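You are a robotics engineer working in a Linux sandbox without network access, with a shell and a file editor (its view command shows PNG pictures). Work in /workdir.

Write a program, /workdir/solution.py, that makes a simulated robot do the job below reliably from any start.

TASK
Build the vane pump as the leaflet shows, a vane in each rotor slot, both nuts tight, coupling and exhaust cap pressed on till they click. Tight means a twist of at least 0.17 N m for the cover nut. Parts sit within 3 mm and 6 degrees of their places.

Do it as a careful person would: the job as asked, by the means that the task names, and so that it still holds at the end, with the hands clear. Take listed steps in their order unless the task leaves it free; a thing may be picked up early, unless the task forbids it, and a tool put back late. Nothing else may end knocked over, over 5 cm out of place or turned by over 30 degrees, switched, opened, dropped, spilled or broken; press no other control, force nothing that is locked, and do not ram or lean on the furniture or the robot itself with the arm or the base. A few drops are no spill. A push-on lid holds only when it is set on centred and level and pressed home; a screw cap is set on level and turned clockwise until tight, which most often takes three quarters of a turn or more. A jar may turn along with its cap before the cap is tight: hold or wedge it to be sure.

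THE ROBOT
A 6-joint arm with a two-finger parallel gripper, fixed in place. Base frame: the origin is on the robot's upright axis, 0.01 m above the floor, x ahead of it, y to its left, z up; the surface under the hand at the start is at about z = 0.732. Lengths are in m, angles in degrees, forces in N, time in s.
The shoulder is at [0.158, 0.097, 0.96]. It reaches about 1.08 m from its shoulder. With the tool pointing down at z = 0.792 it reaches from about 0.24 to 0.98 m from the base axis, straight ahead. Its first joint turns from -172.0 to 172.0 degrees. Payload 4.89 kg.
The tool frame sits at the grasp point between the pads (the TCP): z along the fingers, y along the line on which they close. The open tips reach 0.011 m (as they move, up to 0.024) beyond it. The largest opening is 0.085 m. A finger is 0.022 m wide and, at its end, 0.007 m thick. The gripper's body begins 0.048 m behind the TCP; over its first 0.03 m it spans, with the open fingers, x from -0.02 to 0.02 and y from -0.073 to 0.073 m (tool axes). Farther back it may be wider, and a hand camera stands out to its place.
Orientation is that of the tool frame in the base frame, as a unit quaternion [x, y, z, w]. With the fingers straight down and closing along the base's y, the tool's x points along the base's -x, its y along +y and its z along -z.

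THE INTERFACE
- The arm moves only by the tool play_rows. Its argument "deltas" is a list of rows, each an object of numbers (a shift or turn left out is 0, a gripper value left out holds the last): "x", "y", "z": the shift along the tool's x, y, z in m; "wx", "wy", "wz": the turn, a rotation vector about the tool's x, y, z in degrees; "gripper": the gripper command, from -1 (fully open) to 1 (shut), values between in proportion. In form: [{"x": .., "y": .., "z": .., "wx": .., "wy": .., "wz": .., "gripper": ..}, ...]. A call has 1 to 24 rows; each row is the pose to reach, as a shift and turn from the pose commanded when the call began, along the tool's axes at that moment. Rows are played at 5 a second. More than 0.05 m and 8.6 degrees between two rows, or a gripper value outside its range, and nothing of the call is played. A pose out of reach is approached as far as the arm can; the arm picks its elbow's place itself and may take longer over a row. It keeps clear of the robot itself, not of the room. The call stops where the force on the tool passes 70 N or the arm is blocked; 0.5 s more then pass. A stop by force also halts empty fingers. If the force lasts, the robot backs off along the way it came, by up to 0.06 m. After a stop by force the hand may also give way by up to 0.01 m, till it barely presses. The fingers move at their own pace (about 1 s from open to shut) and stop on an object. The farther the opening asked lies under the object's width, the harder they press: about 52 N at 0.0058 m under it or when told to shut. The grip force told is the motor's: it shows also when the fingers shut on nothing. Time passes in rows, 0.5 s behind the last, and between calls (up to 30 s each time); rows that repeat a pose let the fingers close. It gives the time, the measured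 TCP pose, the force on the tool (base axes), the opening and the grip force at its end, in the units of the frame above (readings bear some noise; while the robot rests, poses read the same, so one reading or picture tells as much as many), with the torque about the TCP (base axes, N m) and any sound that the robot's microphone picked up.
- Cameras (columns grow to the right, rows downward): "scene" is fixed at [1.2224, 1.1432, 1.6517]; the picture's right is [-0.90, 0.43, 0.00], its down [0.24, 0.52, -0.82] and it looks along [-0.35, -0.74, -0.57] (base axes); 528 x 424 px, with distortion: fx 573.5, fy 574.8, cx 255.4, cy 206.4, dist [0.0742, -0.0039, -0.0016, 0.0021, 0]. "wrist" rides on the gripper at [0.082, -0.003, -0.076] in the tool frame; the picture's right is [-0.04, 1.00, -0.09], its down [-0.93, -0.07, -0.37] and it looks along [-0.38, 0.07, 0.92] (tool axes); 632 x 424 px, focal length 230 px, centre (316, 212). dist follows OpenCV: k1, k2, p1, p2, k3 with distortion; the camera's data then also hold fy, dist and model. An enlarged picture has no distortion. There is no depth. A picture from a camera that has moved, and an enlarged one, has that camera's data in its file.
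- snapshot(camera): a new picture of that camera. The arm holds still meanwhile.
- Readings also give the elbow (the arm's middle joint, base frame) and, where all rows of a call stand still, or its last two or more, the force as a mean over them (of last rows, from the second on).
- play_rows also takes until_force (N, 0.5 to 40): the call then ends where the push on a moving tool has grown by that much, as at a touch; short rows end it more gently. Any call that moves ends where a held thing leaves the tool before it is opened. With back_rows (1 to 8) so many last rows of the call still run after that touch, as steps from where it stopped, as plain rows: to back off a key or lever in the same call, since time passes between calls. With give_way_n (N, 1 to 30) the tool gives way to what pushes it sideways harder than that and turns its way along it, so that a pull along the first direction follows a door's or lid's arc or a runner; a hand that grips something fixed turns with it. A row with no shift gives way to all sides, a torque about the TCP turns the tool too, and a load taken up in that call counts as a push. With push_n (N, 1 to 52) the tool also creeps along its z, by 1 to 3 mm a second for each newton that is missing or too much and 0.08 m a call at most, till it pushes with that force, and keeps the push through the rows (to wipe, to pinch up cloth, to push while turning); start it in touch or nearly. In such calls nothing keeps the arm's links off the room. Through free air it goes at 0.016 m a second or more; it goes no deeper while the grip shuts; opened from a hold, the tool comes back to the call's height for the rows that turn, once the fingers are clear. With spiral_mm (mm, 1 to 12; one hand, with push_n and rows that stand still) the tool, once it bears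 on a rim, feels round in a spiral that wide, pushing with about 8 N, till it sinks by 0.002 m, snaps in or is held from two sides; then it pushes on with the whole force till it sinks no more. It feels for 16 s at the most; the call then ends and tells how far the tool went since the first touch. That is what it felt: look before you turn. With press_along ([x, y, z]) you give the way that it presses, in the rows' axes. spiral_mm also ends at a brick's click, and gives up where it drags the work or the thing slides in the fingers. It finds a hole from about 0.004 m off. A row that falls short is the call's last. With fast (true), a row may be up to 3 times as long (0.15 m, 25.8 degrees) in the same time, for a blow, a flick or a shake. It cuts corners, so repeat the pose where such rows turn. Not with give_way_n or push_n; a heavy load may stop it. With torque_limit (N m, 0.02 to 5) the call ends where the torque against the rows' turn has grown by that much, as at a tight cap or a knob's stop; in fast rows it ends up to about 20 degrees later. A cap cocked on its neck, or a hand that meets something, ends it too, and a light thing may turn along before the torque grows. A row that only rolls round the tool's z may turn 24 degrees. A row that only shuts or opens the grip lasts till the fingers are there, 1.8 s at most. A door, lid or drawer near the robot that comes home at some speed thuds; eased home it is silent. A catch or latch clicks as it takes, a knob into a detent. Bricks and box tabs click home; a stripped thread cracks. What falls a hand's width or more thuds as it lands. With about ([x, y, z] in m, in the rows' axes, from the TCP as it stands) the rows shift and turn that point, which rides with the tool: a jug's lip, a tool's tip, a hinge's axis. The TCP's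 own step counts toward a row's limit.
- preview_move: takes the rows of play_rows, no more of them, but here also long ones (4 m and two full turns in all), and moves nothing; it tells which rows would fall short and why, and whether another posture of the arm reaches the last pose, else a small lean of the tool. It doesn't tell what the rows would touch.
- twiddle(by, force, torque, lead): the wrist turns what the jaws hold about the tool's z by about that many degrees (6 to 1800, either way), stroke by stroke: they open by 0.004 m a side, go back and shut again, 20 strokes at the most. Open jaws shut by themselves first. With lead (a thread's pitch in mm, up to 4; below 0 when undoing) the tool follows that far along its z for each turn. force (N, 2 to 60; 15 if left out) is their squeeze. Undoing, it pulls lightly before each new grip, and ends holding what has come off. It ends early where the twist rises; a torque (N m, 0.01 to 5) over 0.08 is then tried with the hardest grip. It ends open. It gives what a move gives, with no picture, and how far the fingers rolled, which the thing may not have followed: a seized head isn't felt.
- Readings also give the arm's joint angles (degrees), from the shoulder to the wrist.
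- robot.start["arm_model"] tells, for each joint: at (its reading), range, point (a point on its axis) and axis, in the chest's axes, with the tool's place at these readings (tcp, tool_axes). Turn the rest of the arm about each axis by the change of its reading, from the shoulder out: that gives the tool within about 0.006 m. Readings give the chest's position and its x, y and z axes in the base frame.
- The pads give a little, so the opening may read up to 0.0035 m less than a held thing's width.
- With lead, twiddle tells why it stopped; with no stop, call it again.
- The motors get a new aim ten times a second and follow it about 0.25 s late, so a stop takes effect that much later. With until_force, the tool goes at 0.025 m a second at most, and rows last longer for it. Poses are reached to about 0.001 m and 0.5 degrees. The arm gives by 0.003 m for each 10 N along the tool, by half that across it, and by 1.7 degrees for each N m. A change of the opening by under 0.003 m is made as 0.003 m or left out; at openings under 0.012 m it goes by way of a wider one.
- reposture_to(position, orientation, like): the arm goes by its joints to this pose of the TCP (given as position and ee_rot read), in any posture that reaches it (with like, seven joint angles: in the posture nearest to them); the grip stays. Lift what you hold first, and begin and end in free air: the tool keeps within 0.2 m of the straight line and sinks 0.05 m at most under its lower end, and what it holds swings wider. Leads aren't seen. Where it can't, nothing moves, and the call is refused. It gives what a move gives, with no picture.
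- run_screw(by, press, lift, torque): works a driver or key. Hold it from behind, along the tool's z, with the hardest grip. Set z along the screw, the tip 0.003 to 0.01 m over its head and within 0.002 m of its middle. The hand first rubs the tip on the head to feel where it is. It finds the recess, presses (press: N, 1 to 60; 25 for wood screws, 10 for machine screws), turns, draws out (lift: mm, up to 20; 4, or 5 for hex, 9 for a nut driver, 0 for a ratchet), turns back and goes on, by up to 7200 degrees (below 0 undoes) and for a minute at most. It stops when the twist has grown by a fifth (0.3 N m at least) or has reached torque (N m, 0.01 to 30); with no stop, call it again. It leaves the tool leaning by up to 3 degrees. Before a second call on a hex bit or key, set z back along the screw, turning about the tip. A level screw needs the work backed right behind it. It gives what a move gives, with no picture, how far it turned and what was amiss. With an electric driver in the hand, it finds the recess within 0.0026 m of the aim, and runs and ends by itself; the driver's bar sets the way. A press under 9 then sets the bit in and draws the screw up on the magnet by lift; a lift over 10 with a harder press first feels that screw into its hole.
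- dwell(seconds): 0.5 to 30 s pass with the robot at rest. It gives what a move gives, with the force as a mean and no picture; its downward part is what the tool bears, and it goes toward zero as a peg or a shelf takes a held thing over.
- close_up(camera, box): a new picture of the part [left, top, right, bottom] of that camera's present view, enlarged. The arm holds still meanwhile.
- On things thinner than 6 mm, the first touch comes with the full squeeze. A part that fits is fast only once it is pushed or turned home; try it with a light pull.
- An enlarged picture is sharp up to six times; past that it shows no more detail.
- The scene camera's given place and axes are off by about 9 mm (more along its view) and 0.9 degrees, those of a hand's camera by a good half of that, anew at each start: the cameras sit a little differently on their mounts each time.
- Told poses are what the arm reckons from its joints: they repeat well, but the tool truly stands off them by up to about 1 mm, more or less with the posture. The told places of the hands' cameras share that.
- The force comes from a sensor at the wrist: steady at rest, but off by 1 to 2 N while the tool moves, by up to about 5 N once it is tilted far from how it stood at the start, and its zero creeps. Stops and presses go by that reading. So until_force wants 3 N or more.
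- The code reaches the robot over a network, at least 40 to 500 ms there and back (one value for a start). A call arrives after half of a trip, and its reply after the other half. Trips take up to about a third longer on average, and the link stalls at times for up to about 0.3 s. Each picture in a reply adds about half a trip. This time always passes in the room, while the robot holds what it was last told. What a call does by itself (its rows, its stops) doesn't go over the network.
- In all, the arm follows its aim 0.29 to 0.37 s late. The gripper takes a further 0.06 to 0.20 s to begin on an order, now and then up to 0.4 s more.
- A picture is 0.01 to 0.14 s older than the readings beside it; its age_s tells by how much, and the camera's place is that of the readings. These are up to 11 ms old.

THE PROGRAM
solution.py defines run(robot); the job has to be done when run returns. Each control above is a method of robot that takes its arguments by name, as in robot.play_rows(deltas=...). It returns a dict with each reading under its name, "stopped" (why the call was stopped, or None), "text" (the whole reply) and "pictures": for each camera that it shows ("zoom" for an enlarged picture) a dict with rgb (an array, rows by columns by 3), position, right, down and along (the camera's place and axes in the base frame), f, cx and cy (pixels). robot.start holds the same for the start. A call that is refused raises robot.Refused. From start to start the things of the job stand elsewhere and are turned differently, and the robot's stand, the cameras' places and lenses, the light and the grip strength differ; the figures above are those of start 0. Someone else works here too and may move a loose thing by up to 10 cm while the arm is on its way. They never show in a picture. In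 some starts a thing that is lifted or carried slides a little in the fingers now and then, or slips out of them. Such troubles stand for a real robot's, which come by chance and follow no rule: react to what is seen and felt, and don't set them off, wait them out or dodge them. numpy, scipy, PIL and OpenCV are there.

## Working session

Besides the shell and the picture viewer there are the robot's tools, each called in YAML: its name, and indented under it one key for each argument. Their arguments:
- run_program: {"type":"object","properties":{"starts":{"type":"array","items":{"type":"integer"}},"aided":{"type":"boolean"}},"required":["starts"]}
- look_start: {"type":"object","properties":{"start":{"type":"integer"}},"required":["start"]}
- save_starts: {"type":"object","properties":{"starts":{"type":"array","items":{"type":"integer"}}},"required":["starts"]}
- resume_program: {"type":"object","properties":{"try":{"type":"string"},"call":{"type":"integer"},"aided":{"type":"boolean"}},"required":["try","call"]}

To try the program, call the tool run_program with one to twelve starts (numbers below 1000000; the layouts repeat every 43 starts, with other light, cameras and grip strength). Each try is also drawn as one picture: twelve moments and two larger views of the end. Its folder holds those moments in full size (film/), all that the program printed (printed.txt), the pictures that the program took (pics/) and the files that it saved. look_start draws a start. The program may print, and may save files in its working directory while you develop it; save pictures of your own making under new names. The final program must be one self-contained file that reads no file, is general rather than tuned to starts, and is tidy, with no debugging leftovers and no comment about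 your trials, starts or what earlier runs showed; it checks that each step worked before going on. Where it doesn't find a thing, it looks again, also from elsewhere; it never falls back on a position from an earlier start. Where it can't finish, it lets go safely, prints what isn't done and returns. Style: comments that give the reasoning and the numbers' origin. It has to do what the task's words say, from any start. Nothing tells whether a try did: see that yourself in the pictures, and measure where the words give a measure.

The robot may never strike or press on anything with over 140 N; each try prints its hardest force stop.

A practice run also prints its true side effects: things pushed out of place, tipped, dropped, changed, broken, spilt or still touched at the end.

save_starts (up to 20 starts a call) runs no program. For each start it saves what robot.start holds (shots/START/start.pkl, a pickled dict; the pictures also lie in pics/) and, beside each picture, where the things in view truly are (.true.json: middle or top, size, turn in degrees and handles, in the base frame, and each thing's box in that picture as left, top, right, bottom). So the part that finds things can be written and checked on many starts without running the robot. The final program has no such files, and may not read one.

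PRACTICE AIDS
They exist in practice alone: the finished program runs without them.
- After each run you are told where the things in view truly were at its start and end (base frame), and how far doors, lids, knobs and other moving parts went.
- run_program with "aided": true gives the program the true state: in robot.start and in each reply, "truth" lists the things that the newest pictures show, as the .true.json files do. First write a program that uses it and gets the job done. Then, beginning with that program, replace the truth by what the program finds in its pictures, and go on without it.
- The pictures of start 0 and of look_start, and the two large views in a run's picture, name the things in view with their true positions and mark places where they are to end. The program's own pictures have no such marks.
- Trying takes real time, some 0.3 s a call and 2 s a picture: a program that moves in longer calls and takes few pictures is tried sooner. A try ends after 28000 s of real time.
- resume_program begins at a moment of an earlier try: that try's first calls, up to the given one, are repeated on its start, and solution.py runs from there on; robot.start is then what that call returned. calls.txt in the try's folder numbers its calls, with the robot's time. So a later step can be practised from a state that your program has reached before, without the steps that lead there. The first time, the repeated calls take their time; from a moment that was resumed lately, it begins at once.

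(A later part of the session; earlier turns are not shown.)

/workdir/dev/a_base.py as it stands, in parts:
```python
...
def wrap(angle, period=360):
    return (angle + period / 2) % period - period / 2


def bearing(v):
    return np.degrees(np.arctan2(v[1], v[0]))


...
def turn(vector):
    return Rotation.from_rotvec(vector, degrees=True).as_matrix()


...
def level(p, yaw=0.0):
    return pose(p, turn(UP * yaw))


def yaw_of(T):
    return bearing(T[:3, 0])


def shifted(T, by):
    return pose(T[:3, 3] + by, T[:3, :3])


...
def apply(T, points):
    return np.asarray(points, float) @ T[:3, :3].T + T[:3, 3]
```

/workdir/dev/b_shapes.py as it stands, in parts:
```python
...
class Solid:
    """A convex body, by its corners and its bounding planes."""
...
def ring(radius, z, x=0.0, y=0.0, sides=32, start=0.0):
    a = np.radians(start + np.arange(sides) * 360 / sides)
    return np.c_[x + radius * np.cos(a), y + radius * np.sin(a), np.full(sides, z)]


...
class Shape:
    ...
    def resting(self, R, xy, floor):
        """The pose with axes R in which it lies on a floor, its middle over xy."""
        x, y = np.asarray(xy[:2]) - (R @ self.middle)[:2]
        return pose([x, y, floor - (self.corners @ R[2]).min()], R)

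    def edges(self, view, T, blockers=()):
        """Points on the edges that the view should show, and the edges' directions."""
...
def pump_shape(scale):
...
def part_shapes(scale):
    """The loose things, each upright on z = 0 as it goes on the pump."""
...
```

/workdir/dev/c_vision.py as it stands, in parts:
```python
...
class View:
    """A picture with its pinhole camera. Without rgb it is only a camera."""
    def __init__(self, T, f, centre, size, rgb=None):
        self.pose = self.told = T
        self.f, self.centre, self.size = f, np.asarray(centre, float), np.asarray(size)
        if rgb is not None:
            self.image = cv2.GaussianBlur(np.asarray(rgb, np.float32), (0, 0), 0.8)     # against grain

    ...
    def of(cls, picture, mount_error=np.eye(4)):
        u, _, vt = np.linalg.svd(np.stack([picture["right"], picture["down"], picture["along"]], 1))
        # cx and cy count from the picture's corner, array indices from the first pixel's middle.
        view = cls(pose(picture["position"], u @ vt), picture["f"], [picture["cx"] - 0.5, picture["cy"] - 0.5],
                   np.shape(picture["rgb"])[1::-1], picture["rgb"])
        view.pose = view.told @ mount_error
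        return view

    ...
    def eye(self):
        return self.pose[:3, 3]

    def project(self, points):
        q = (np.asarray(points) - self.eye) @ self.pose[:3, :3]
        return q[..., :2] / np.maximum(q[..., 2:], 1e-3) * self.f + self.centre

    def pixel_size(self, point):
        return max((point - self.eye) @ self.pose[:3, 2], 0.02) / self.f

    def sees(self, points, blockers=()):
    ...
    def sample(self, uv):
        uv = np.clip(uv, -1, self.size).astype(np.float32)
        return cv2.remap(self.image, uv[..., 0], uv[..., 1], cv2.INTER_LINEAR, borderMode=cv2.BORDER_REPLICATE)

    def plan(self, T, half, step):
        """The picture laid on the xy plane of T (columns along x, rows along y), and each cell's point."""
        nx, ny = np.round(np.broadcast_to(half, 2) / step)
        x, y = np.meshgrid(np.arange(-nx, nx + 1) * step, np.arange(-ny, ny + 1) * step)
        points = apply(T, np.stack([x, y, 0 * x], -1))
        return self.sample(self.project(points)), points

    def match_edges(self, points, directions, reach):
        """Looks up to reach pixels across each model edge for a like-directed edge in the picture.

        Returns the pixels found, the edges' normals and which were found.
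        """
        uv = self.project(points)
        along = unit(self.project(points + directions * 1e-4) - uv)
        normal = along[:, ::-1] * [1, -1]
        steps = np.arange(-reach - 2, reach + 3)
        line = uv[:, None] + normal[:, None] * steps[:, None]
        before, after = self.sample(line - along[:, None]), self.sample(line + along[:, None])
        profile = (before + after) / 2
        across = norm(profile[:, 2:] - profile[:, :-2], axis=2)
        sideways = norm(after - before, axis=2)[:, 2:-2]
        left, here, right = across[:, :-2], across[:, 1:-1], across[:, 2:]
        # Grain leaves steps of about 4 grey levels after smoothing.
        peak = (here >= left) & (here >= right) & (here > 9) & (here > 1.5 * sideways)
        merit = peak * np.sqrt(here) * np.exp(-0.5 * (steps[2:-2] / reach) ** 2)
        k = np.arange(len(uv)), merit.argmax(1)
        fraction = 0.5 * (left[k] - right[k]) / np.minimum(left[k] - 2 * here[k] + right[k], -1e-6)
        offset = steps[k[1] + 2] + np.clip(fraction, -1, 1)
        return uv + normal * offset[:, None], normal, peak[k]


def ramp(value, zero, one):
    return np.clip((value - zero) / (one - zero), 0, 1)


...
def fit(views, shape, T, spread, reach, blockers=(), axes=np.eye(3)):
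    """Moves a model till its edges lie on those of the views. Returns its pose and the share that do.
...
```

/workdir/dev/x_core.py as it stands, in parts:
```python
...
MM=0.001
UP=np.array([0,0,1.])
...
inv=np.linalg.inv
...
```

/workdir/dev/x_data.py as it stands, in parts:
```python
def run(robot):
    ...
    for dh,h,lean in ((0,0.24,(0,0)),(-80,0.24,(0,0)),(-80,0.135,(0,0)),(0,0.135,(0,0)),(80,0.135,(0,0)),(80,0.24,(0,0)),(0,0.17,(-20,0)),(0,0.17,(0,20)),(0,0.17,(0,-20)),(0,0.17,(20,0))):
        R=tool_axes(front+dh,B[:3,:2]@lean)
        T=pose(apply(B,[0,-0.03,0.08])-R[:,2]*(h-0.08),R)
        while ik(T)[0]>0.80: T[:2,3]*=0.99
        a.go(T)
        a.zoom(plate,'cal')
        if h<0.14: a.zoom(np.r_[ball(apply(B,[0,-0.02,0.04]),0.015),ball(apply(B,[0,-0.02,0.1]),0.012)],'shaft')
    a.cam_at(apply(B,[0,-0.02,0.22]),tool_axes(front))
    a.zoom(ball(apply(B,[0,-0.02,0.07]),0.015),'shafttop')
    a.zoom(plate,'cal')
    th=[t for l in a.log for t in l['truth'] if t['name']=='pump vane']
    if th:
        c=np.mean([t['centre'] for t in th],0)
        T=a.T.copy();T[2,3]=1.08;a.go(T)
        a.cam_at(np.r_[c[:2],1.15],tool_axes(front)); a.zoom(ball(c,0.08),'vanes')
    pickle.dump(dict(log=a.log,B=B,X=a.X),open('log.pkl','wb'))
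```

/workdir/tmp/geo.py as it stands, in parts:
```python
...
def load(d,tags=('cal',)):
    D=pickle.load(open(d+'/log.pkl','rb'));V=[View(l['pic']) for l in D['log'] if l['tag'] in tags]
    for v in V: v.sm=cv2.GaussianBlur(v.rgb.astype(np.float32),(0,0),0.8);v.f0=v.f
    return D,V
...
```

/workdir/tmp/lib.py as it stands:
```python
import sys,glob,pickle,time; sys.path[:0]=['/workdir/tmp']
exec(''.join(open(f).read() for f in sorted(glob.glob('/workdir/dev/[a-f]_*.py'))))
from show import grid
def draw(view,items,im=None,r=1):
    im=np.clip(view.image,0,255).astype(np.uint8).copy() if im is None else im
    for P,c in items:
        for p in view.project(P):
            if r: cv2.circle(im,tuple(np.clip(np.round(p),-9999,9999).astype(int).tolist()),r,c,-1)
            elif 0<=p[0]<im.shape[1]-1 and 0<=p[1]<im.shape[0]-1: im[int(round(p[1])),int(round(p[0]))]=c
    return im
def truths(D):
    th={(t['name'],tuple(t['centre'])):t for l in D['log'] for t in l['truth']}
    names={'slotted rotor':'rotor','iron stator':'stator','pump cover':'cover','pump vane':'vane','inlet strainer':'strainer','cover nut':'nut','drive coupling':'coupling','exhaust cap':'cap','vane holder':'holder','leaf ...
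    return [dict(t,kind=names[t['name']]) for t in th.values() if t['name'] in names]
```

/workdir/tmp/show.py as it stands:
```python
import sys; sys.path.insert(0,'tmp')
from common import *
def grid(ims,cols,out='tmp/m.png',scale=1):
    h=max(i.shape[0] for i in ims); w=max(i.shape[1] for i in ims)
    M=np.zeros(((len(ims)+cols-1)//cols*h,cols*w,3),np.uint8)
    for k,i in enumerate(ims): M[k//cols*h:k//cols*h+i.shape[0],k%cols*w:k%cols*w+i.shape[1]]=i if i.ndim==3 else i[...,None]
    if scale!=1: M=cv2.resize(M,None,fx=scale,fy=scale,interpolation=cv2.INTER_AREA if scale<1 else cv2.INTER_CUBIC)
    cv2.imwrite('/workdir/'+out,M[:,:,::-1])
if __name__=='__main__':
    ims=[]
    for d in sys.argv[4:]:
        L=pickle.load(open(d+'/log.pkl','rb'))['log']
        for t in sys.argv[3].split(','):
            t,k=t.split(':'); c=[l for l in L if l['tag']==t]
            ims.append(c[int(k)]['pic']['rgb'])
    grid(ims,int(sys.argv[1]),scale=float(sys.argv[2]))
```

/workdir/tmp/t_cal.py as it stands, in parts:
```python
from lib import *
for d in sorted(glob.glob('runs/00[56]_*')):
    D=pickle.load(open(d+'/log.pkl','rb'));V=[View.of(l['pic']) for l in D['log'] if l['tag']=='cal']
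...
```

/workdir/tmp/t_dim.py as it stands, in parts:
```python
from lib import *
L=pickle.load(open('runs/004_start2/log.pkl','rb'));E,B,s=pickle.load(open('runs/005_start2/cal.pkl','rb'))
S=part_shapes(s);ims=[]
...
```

View /workdir/tmp/m.png

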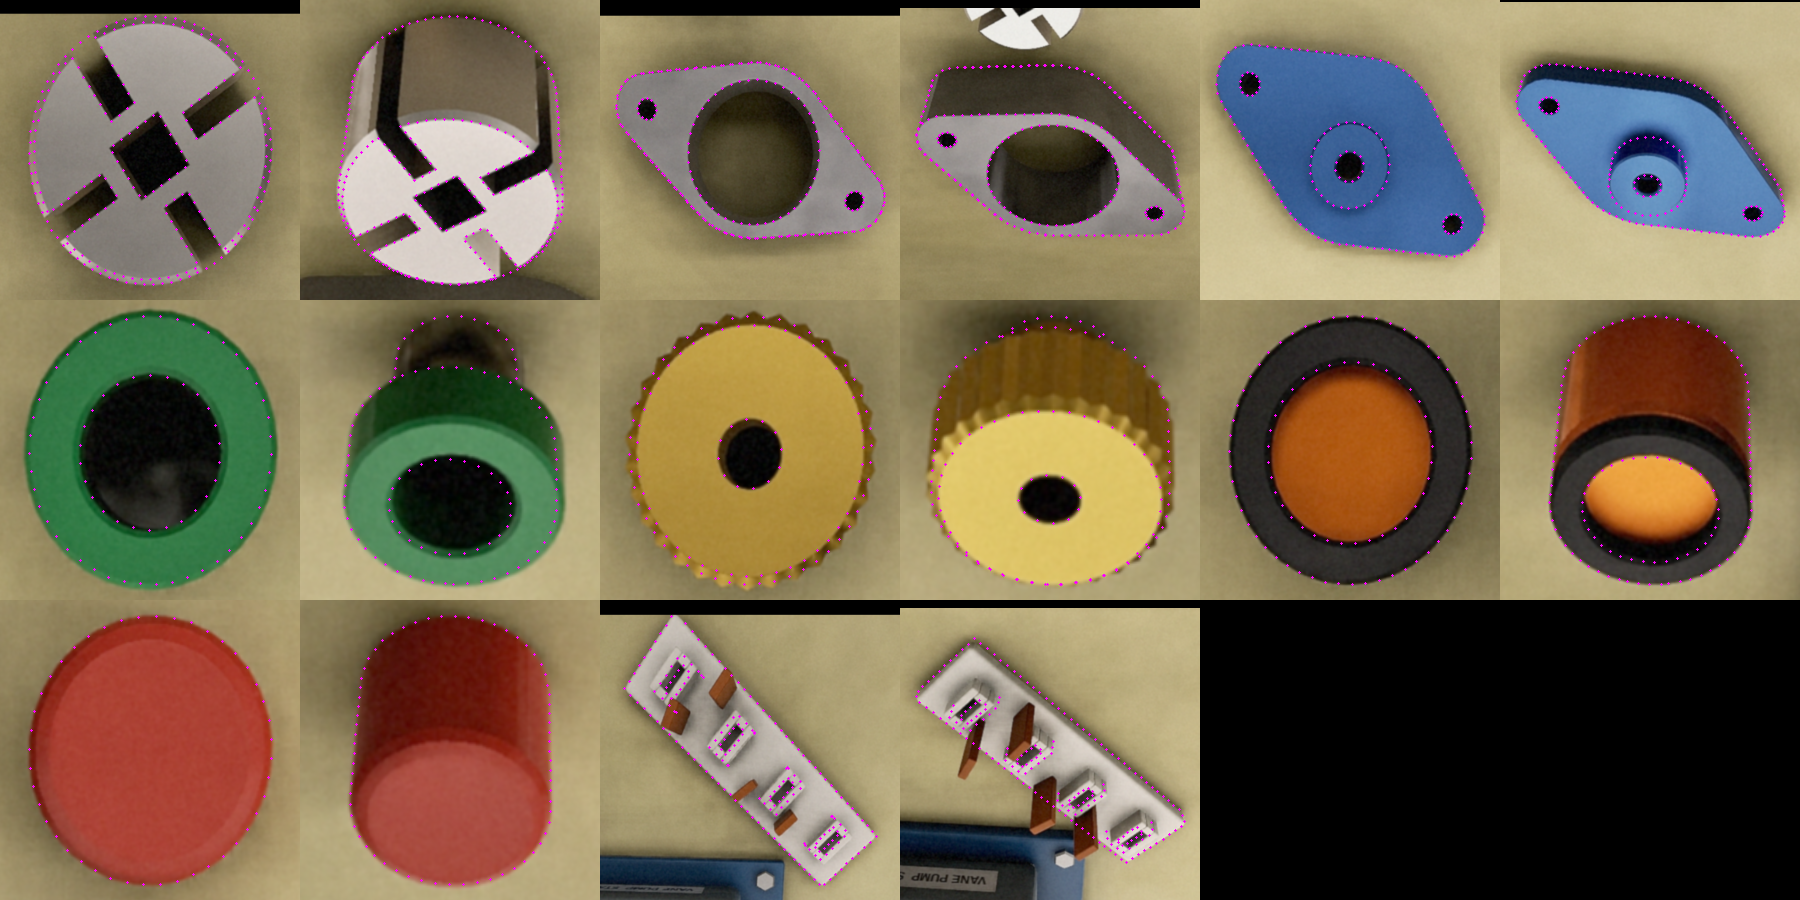

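```bash
cd /workdir; cat > tmp/t_col.py <<'E'
from lib import *
pts=[]
for d in sorted(glob.glob('runs/00[56]_*')):
    D=pickle.load(open(d+'/log.pkl','rb'));E,B,s=pickle.load(open(d+'/cal.pkl','rb'));S=part_shapes(s)
    for l in D['log']:
        if l['tag'] in('first','leaf','cal','shaft','shafttop','survey','second'): continue
        v=View.of(l['pic'],E)
        tab=np.median(v.image[::4,::4].reshape(-1,3),0)
        for t in truths(D):
            if t['kind']=='leaflet': continue
            sh=S[t['kind']];T=level([*t['centre'][:2],B[2,3]+(0.0077 if t['kind']=='vane' else 0)],t['yaw']+90*(t['kind']=='vane'))
            R=apply(T,ring(sh.radius+0.02,0))
            if not v.sees(apply(T,sh.corners)).all(): continue
            if t['kind']!='vane':
                tab=np.median(v.sample(v.project(R)[None])[0],0);pts.append(('table','table',tab,tab))
            for c,P in sh.spots:
                P=apply(T,P);P=P[v.sees(P,sh.at(T))]
                for rgb in (v.sample(v.project(P)[None])[0][::2] if len(P) else []): pts.append((t['kind'],c,rgb,tab))
col=dict(table=(255,200,255),grey=(160,160,160),dark=(60,60,120),blue=(0,80,255),brown=(200,110,0),brass=(255,255,0),red=(255,0,0),green=(0,255,0))
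ims=[np.zeros((560,620,3),np.uint8) for _ in range(3)]
for k,c,rgb,tab in pts:
    h,sa,va=cv2.cvtColor(np.float32([[rgb+6]]),cv2.COLOR_RGB2HSV)[0,0];cc=(0,255,255) if k=='holder' else (255,255,255) if k=='vane' else col[c]
    if c!='dark':
        cv2.circle(ims[0],(int(((h+30)%360)*1.7),int(540-sa*500)),1,cc,-1)
        q=np.log((rgb+6)/(tab+6));cv2.circle(ims[1],(int(250+(q[0]-q[1])*170),int(250-(q[2]-q[1])*170)),1,cc,-1)
    if k!='table': cv2.circle(ims[2],(int(min(rgb.max()/tab.max(),2)*300),int(540-sa*500)),1,cc,-1)
for h in range(-30,330,30): cv2.putText(ims[0],str(h),(int((h+30)*1.7),555),0,0.4,(255,255,255))
for g in np.arange(-1.5,2,0.5): cv2.putText(ims[1],str(g),(int(250+g*170),555),0,0.4,(255,255,255));cv2.putText(ims[1],str(g),(0,int(250-g*170)),0,0.4,(255,255,255));cv2.putText(ims[2],str(g),(int(g*300),555),0,0.4,(255,255,255))
for g in np.arange(0,1.1,0.2): cv2.putText(ims[0],'%.1f'%g,(590,int(540-g*500)),0,0.4,(255,255,255))
grid(ims,3)
E
python3 tmp/t_col.py
```

```text
(no output)
```

View /workdir/tmp/m.png

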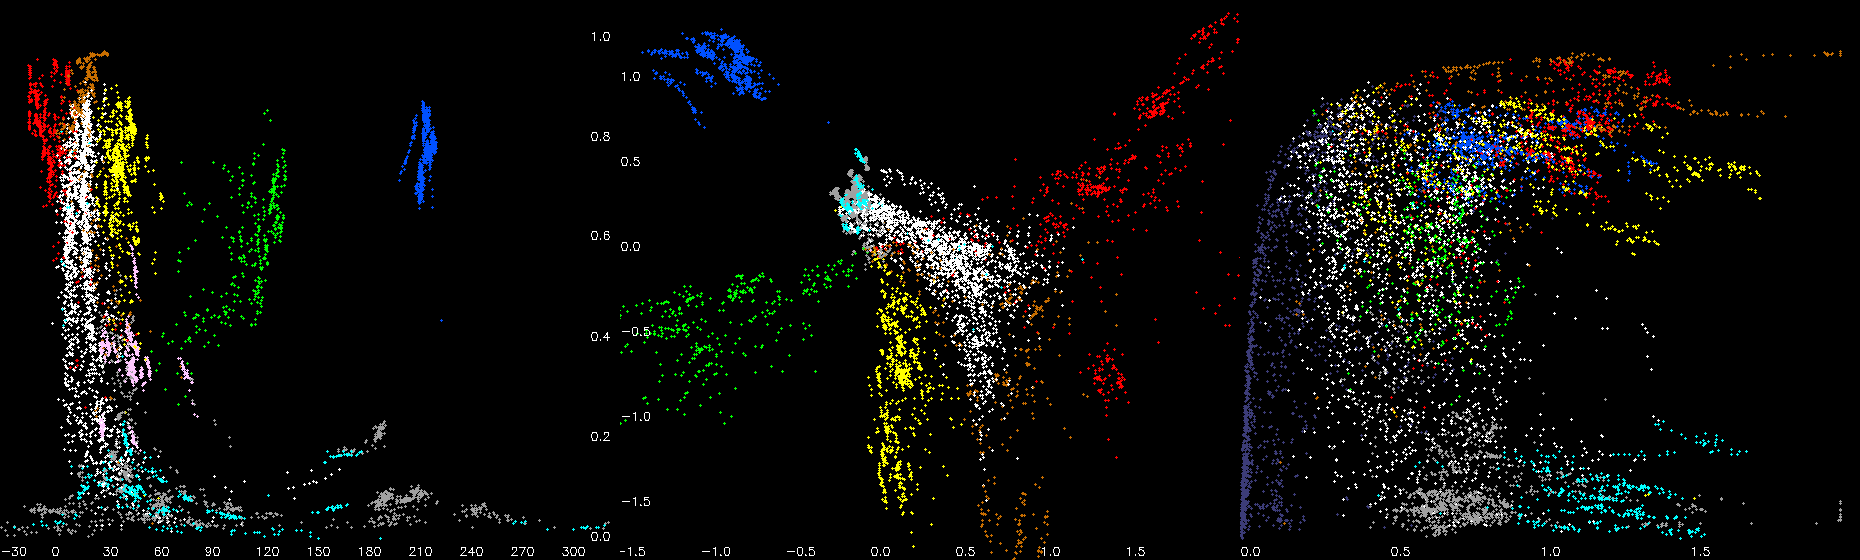

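```bash
cd /workdir; python3 - <<'E'
s=open('dev/c_vision.py').read()
s=s.replace('''    def match_edges(self''','''    def colours(self, rgb):
        """How far pixels of this picture are of each part's colour, from 0 to 1.

        White balance and exposure change from picture to picture, so colours are taken
        relative to the table's, as log ratios. The limits lie between the parts' clusters.
        """
        if self.table is None:
            pixels = self.image[::5, ::5].copy()
            hue, saturation, value = cv2.split(cv2.cvtColor(pixels, cv2.COLOR_RGB2HSV))
            tan = (hue > 15) & (hue < 100) & (saturation > 0.2) & (saturation < 0.62) & (value > 0.7 * value.mean())
            self.table = np.median(pixels[tan], 0) if tan.mean() > 0.08 else np.median(value) * np.array([1, 0.9, 0.68])
        r, g, b = np.moveaxis(np.log((rgb + 6) / (self.table + 6)), -1, 0)
        red, blue, light = r - g, b - g, rgb.max(-1) / self.table.max()
        lit = ramp(light, 0.08, 0.16)
        return {"blue": ramp(red, -0.3, -0.5) * ramp(blue, 0.45, 0.7) * lit,
                "green": ramp(red, -0.25, -0.5) * ramp(blue, 0.4, 0.2) * lit,
                "grey": ramp(red, -0.5, -0.35) * ramp(red, 0.15, 0.03) * ramp(blue, 0.02, 0.12) * lit,
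                "brass": ramp(red, -0.3, -0.15) * ramp(red, 0.55, 0.35) * ramp(blue, -0.2, -0.4) * lit,
                "brown": ramp(red, 0.2, 0.4) * ramp(red, 1.5, 1.15) * lit,
                "red": ramp(red, 0.7, 1.0) * lit,
                "dark": ramp(light, 0.55, 0.35)}

    def match_edges(self''')
s=s.replace('''        if rgb is not None:
''','''        self.table = None
        if rgb is not None:
''')
s+='''def colour_match(view, shape, T, blockers=()):
    """How far the model's visible spots have their colours: the mean of its worst and its main colour."""
    solids, shares = shape.at(T) + list(blockers), []
    for colour, points in shape.spots:
        points = apply(T, points)
        points = points[view.sees(points, solids)]
        if len(points):
            shares.append(view.colours(view.sample(view.project(points)[None]))[colour].mean())
    return (shares[0] + min(shares)) / 2 if shares else 0.0


def slide(view, shape, starts, half, blockers=()):
    """Slides the model level from each start pose, up to half each way, over edge and colour maps.

    Returns (score, pose) of each start's best place, best first.
    """
    top = apply(starts[0], shape.middle)
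    top[2] = apply(starts[0], shape.corners)[:, 2].max()
    step = max(0.7 * view.pixel_size(top), shape.radius / 25)
    image, cells = view.plan(level(top), half + shape.radius + 1.5 * shape.height, step)
    image = cv2.GaussianBlur(image, (0, 0), 0.8)
    gy, gx = np.gradient(image, axis=(0, 1))
    slopes = np.stack([norm(gx * np.sin(a) - gy * np.cos(a), axis=2) for a in np.radians(np.arange(8) * 22.5)])
    # Near 1 on an edge that runs along each of 8 directions, whatever its contrast.
    edge_maps = np.maximum(slopes - np.roll(slopes, 4, 0), 0) / (slopes + 8)
    colour_maps = view.colours(image)
    n = int(half / step)

    def mean_over(maps, points):
        corners = np.clip(np.round((on_plane(points) - cells[0, 0, :2]) / step) - n, 0, len(image) - 2 * n - 1)
        return sum(m[j:j + 2 * n + 1, i:i + 2 * n + 1] for m, (i, j) in zip(maps, corners.astype(int))) / len(points)

    def on_plane(points):
        sight = points - view.eye
        return view.eye[:2] + sight[:, :2] * (top[2] - view.eye[2]) / sight[:, 2:]

    results = []
    for T in starts:
        points, directions = shape.edges(view, T, blockers)
        solids, shares = shape.at(T) + list(blockers), []
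        for colour, spots in shape.spots:
            spots = apply(T, spots)
            spots = spots[view.sees(spots, solids)]
            if len(spots):
                shares.append(mean_over(itertools.repeat(colour_maps[colour]), spots))
        if len(points) < 8 or not shares:
            continue
        kinds = np.round(bearing((on_plane(points + directions * MM) - on_plane(points)).T) / 22.5).astype(int) % 8
        score = mean_over([edge_maps[k] for k in kinds], points) * (0.2 + shares[0] + np.min(shares, 0))
        j, i = np.unravel_index(score.argmax(), score.shape)
        results.append((score[j, i], shifted(T, np.array([i - n, j - n, 0]) * step)))
    return sorted(results, key=lambda result: -result[0])


def locate(view, shape, starts, half, blockers=()):
    """The best resting pose near the starts, as (quality from 0 to 1, pose)."""
    best = (0.0, starts[0])
    for _, T in slide(view, shape, starts, half, blockers)[:3]:
        T, share = fit([view], shape, T, (2, 2, 0, 0, 0, 5), 1.5 * MM, blockers)
        quality = share * colour_match(view, shape, T, blockers)
        if quality > best[0]:
            best = (quality, T)
    return best


def find_leaflet(view, pump, side):
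    """A tent-shaped solid round the leaflet stand on one side (+1 or -1 along the pump's x).

    The stands' near edges run roughly along x behind the pump. Such an edge is the
    first long straight line at which the table's colour gives way to white card.
    """
    step, best = 2 * MM, (-1.0,)
    for yaw in range(-20, 21):
        frame = pump @ level([side * 0.26, 0.14, 0.002], yaw)
        image, cells = view.plan(frame, (0.34, 0.11), step)
        image = cv2.GaussianBlur(image, (0, 0), 1.0)
        paleness = np.log((2 * image[..., 2] + 12) / (image[..., 0] + image[..., 1] + 12))
        edge = ramp(paleness[4:] - paleness[:-4], 0.02, 0.12) * view.sees(cells[2:-2])
        middle = edge.shape[1] // 2
        score = edge[:, middle - 60:middle + 60].mean(1) * np.linspace(1, 0.7, len(edge))
        row = score.argmax()
        if score[row] > best[0]:
            best = (score[row], frame, cells[row + 2], edge[max(row - 1, 0):row + 2].max(0))
    score, frame, line, edge = best
    if score < 0.2:
        return None
    # Its ends: where the running sum of edge against no edge is lowest and highest.
    total = np.cumsum(edge - 0.25)
    (left, y, _), (right, _, _) = apply(inv(frame), line[[total[:middle].argmin(), middle + total[middle:].argmax()]])
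    # A stand is 0.39 to 0.46 long, up to 0.21 deep and 0.29 high, its ridge over the middle.
    missing = max(0.0, 0.38 - (right - left)) + 0.005
    return Solid([[x, y + dy, z] for x in (left - missing, right + missing)
                  for dy, z in ((0, -0.002), (0.1, 0.29), (0.21, -0.002))]).at(frame)


'''
open('dev/c_vision.py','w').write(s)
E
cat > tmp/t_loc.py <<'E'
from lib import *
YAWS=dict(rotor=range(0,90,6),stator=range(0,180,5),cover=range(0,360,5),vane=range(0,180,10),holder=range(0,180,4))
res={}
rng=np.random.default_rng(0)
for d in sorted(glob.glob('runs/00[56]_*')):
    D=pickle.load(open(d+'/log.pkl','rb'));E,B,s=pickle.load(open(d+'/cal.pkl','rb'));S=part_shapes(s)
    th=truths(D);o=[]
    SV=[View.of(l['pic'],E) for l in D['log'] if l['tag']=='survey']
    for side,v in((-1,SV[0]),(1,SV[2])):
        so=find_leaflet(v,B,side)
        t=[t for t in th if t['kind']=='leaflet' and apply(inv(B),t['centre'])[0]*side>0][0]
        F=level(t['centre'],yaw_of(B)+wrap(t['yaw']-yaw_of(B),180))
        if so is None: o.append(None);continue
        c=apply(inv(F),so.corners[[0,3]])[:,:2]-np.array([[-1,-1],[1,-1]])*t['size'][:2]/2
        o.append((c/MM).round().ravel().astype(int).tolist())
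    print(d,o)
    V=[View.of(l['pic'],E) for l in D['log'] if l['tag']=='surveyz']
    for t in th:
        if t['kind'] in('leaflet','vane'): continue
        c=np.array(t['centre'])
        vs=[v for v in V if v.sees(c+ring(0.03,0)).all()]
        if not vs: continue
        v=min(vs,key=lambda v:norm((v.eye-c)[:2]))
        for k in S:
            if k=='vane' or (k!=t['kind'] and (k in YAWS)!=(t['kind'] in YAWS)): continue
            t0=time.time()
            xy=c[:2]+rng.uniform(-.01,.01,2)
            q,T=locate(v,S[k],[S[k].resting(turn(UP*a),xy,B[2,3]) for a in YAWS.get(k,[0])],0.02,pump_shape(s).at(B))
            per=dict(rotor=90,stator=180,cover=360,holder=180).get(k,1e-3)
            res.setdefault((k,k==t['kind']),[]).append((q,norm(T[:2,3]-c[:2])/MM,abs(wrap(yaw_of(T)-t['yaw'],per)),time.time()-t0))
for k in S:
    if (k,True) in res:
        a=np.array(res[k,True]);print(k,len(a),'q',np.sort(a[:,0])[:4].round(2),np.median(a[:,0]).round(2),'err',a[:,1:].max(0).round(2),'false',np.array(res[k,False])[:,0].max().round(2))
E
python3 tmp/t_loc.py
```

```text
runs/005_start0 [[-12, 3, 10, 5], [-3, -6, 11, 3]]
runs/005_start2 [[0, -4, 9, 1], [-11, -2, 6, -6]]
runs/005_start39 [[-16, 2, 101, 6], [-104, 0, 5, -5]]
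runs/006_start1 [[-9, 2, 102, 2], [-105, -3, 8, -3]]
runs/006_start11 [[4, -1, 9, 5], [-11, 0, 4, -2]]
runs/006_start12 [[-18, 8, 5, -5], [-108, -2, 7, -8]]
runs/006_start14 [[-21, 12, 119, -12], [-8, -5, 6, -7]]
runs/006_start18 [[38, 2, 8, 3], [-8, -3, 10, -2]]
runs/006_start20 [[-10, 1, 105, -7], [-9, -6, 10, -5]]
runs/006_start23 [[-12, 3, 8, -2], [-8, -7, 8, -5]]
runs/006_start28 [[-12, -2, 13, 3], [-11, -1, 6, -4]]
runs/006_start29 [[-1, 2, 43, -7], [-10, -4, 8, -5]]
runs/006_start30 [[40, 2, 5, -1], [-9, -3, 6, -6]]
runs/006_start34 [[-8, -3, 12, 1], [-10, -2, 6, -5]]
runs/006_start9 [[-29, -1, -40, -1], [-11, -4, 6, -4]]
rotor 13 q [0.29 0.49 0.54 0.57] 0.67 err [1.44 2.38 0.08] false 0.36
stator 15 q [0.89 0.89 0.89 0.94] 0.95 err [1.92 0.74 0.1 ] false 0.29
cover 15 q [0.82 0.82 0.83 0.86] 0.9 err [2.39 0.68 0.14] false 0.07
nut 27 q [0.64 0.65 0.72 0.72] 0.84 err [2.53 0.   0.03] false 0.08
coupling 14 q [0.68 0.71 0.75 0.77] 0.8 err [1.89 0.   0.03] false 0.32
cap 15 q [0.77 0.78 0.79 0.84] 0.88 err [2.29 0.   0.02] false 0.57
strainer 13 q [0.78 0.87 0.88 0.89] 0.95 err [2.19 0.   0.03] false 0.0
holder 15 q [0.36 0.41 0.43 0.44] 0.58 err [7.16 4.3  0.12] false 0.11
```

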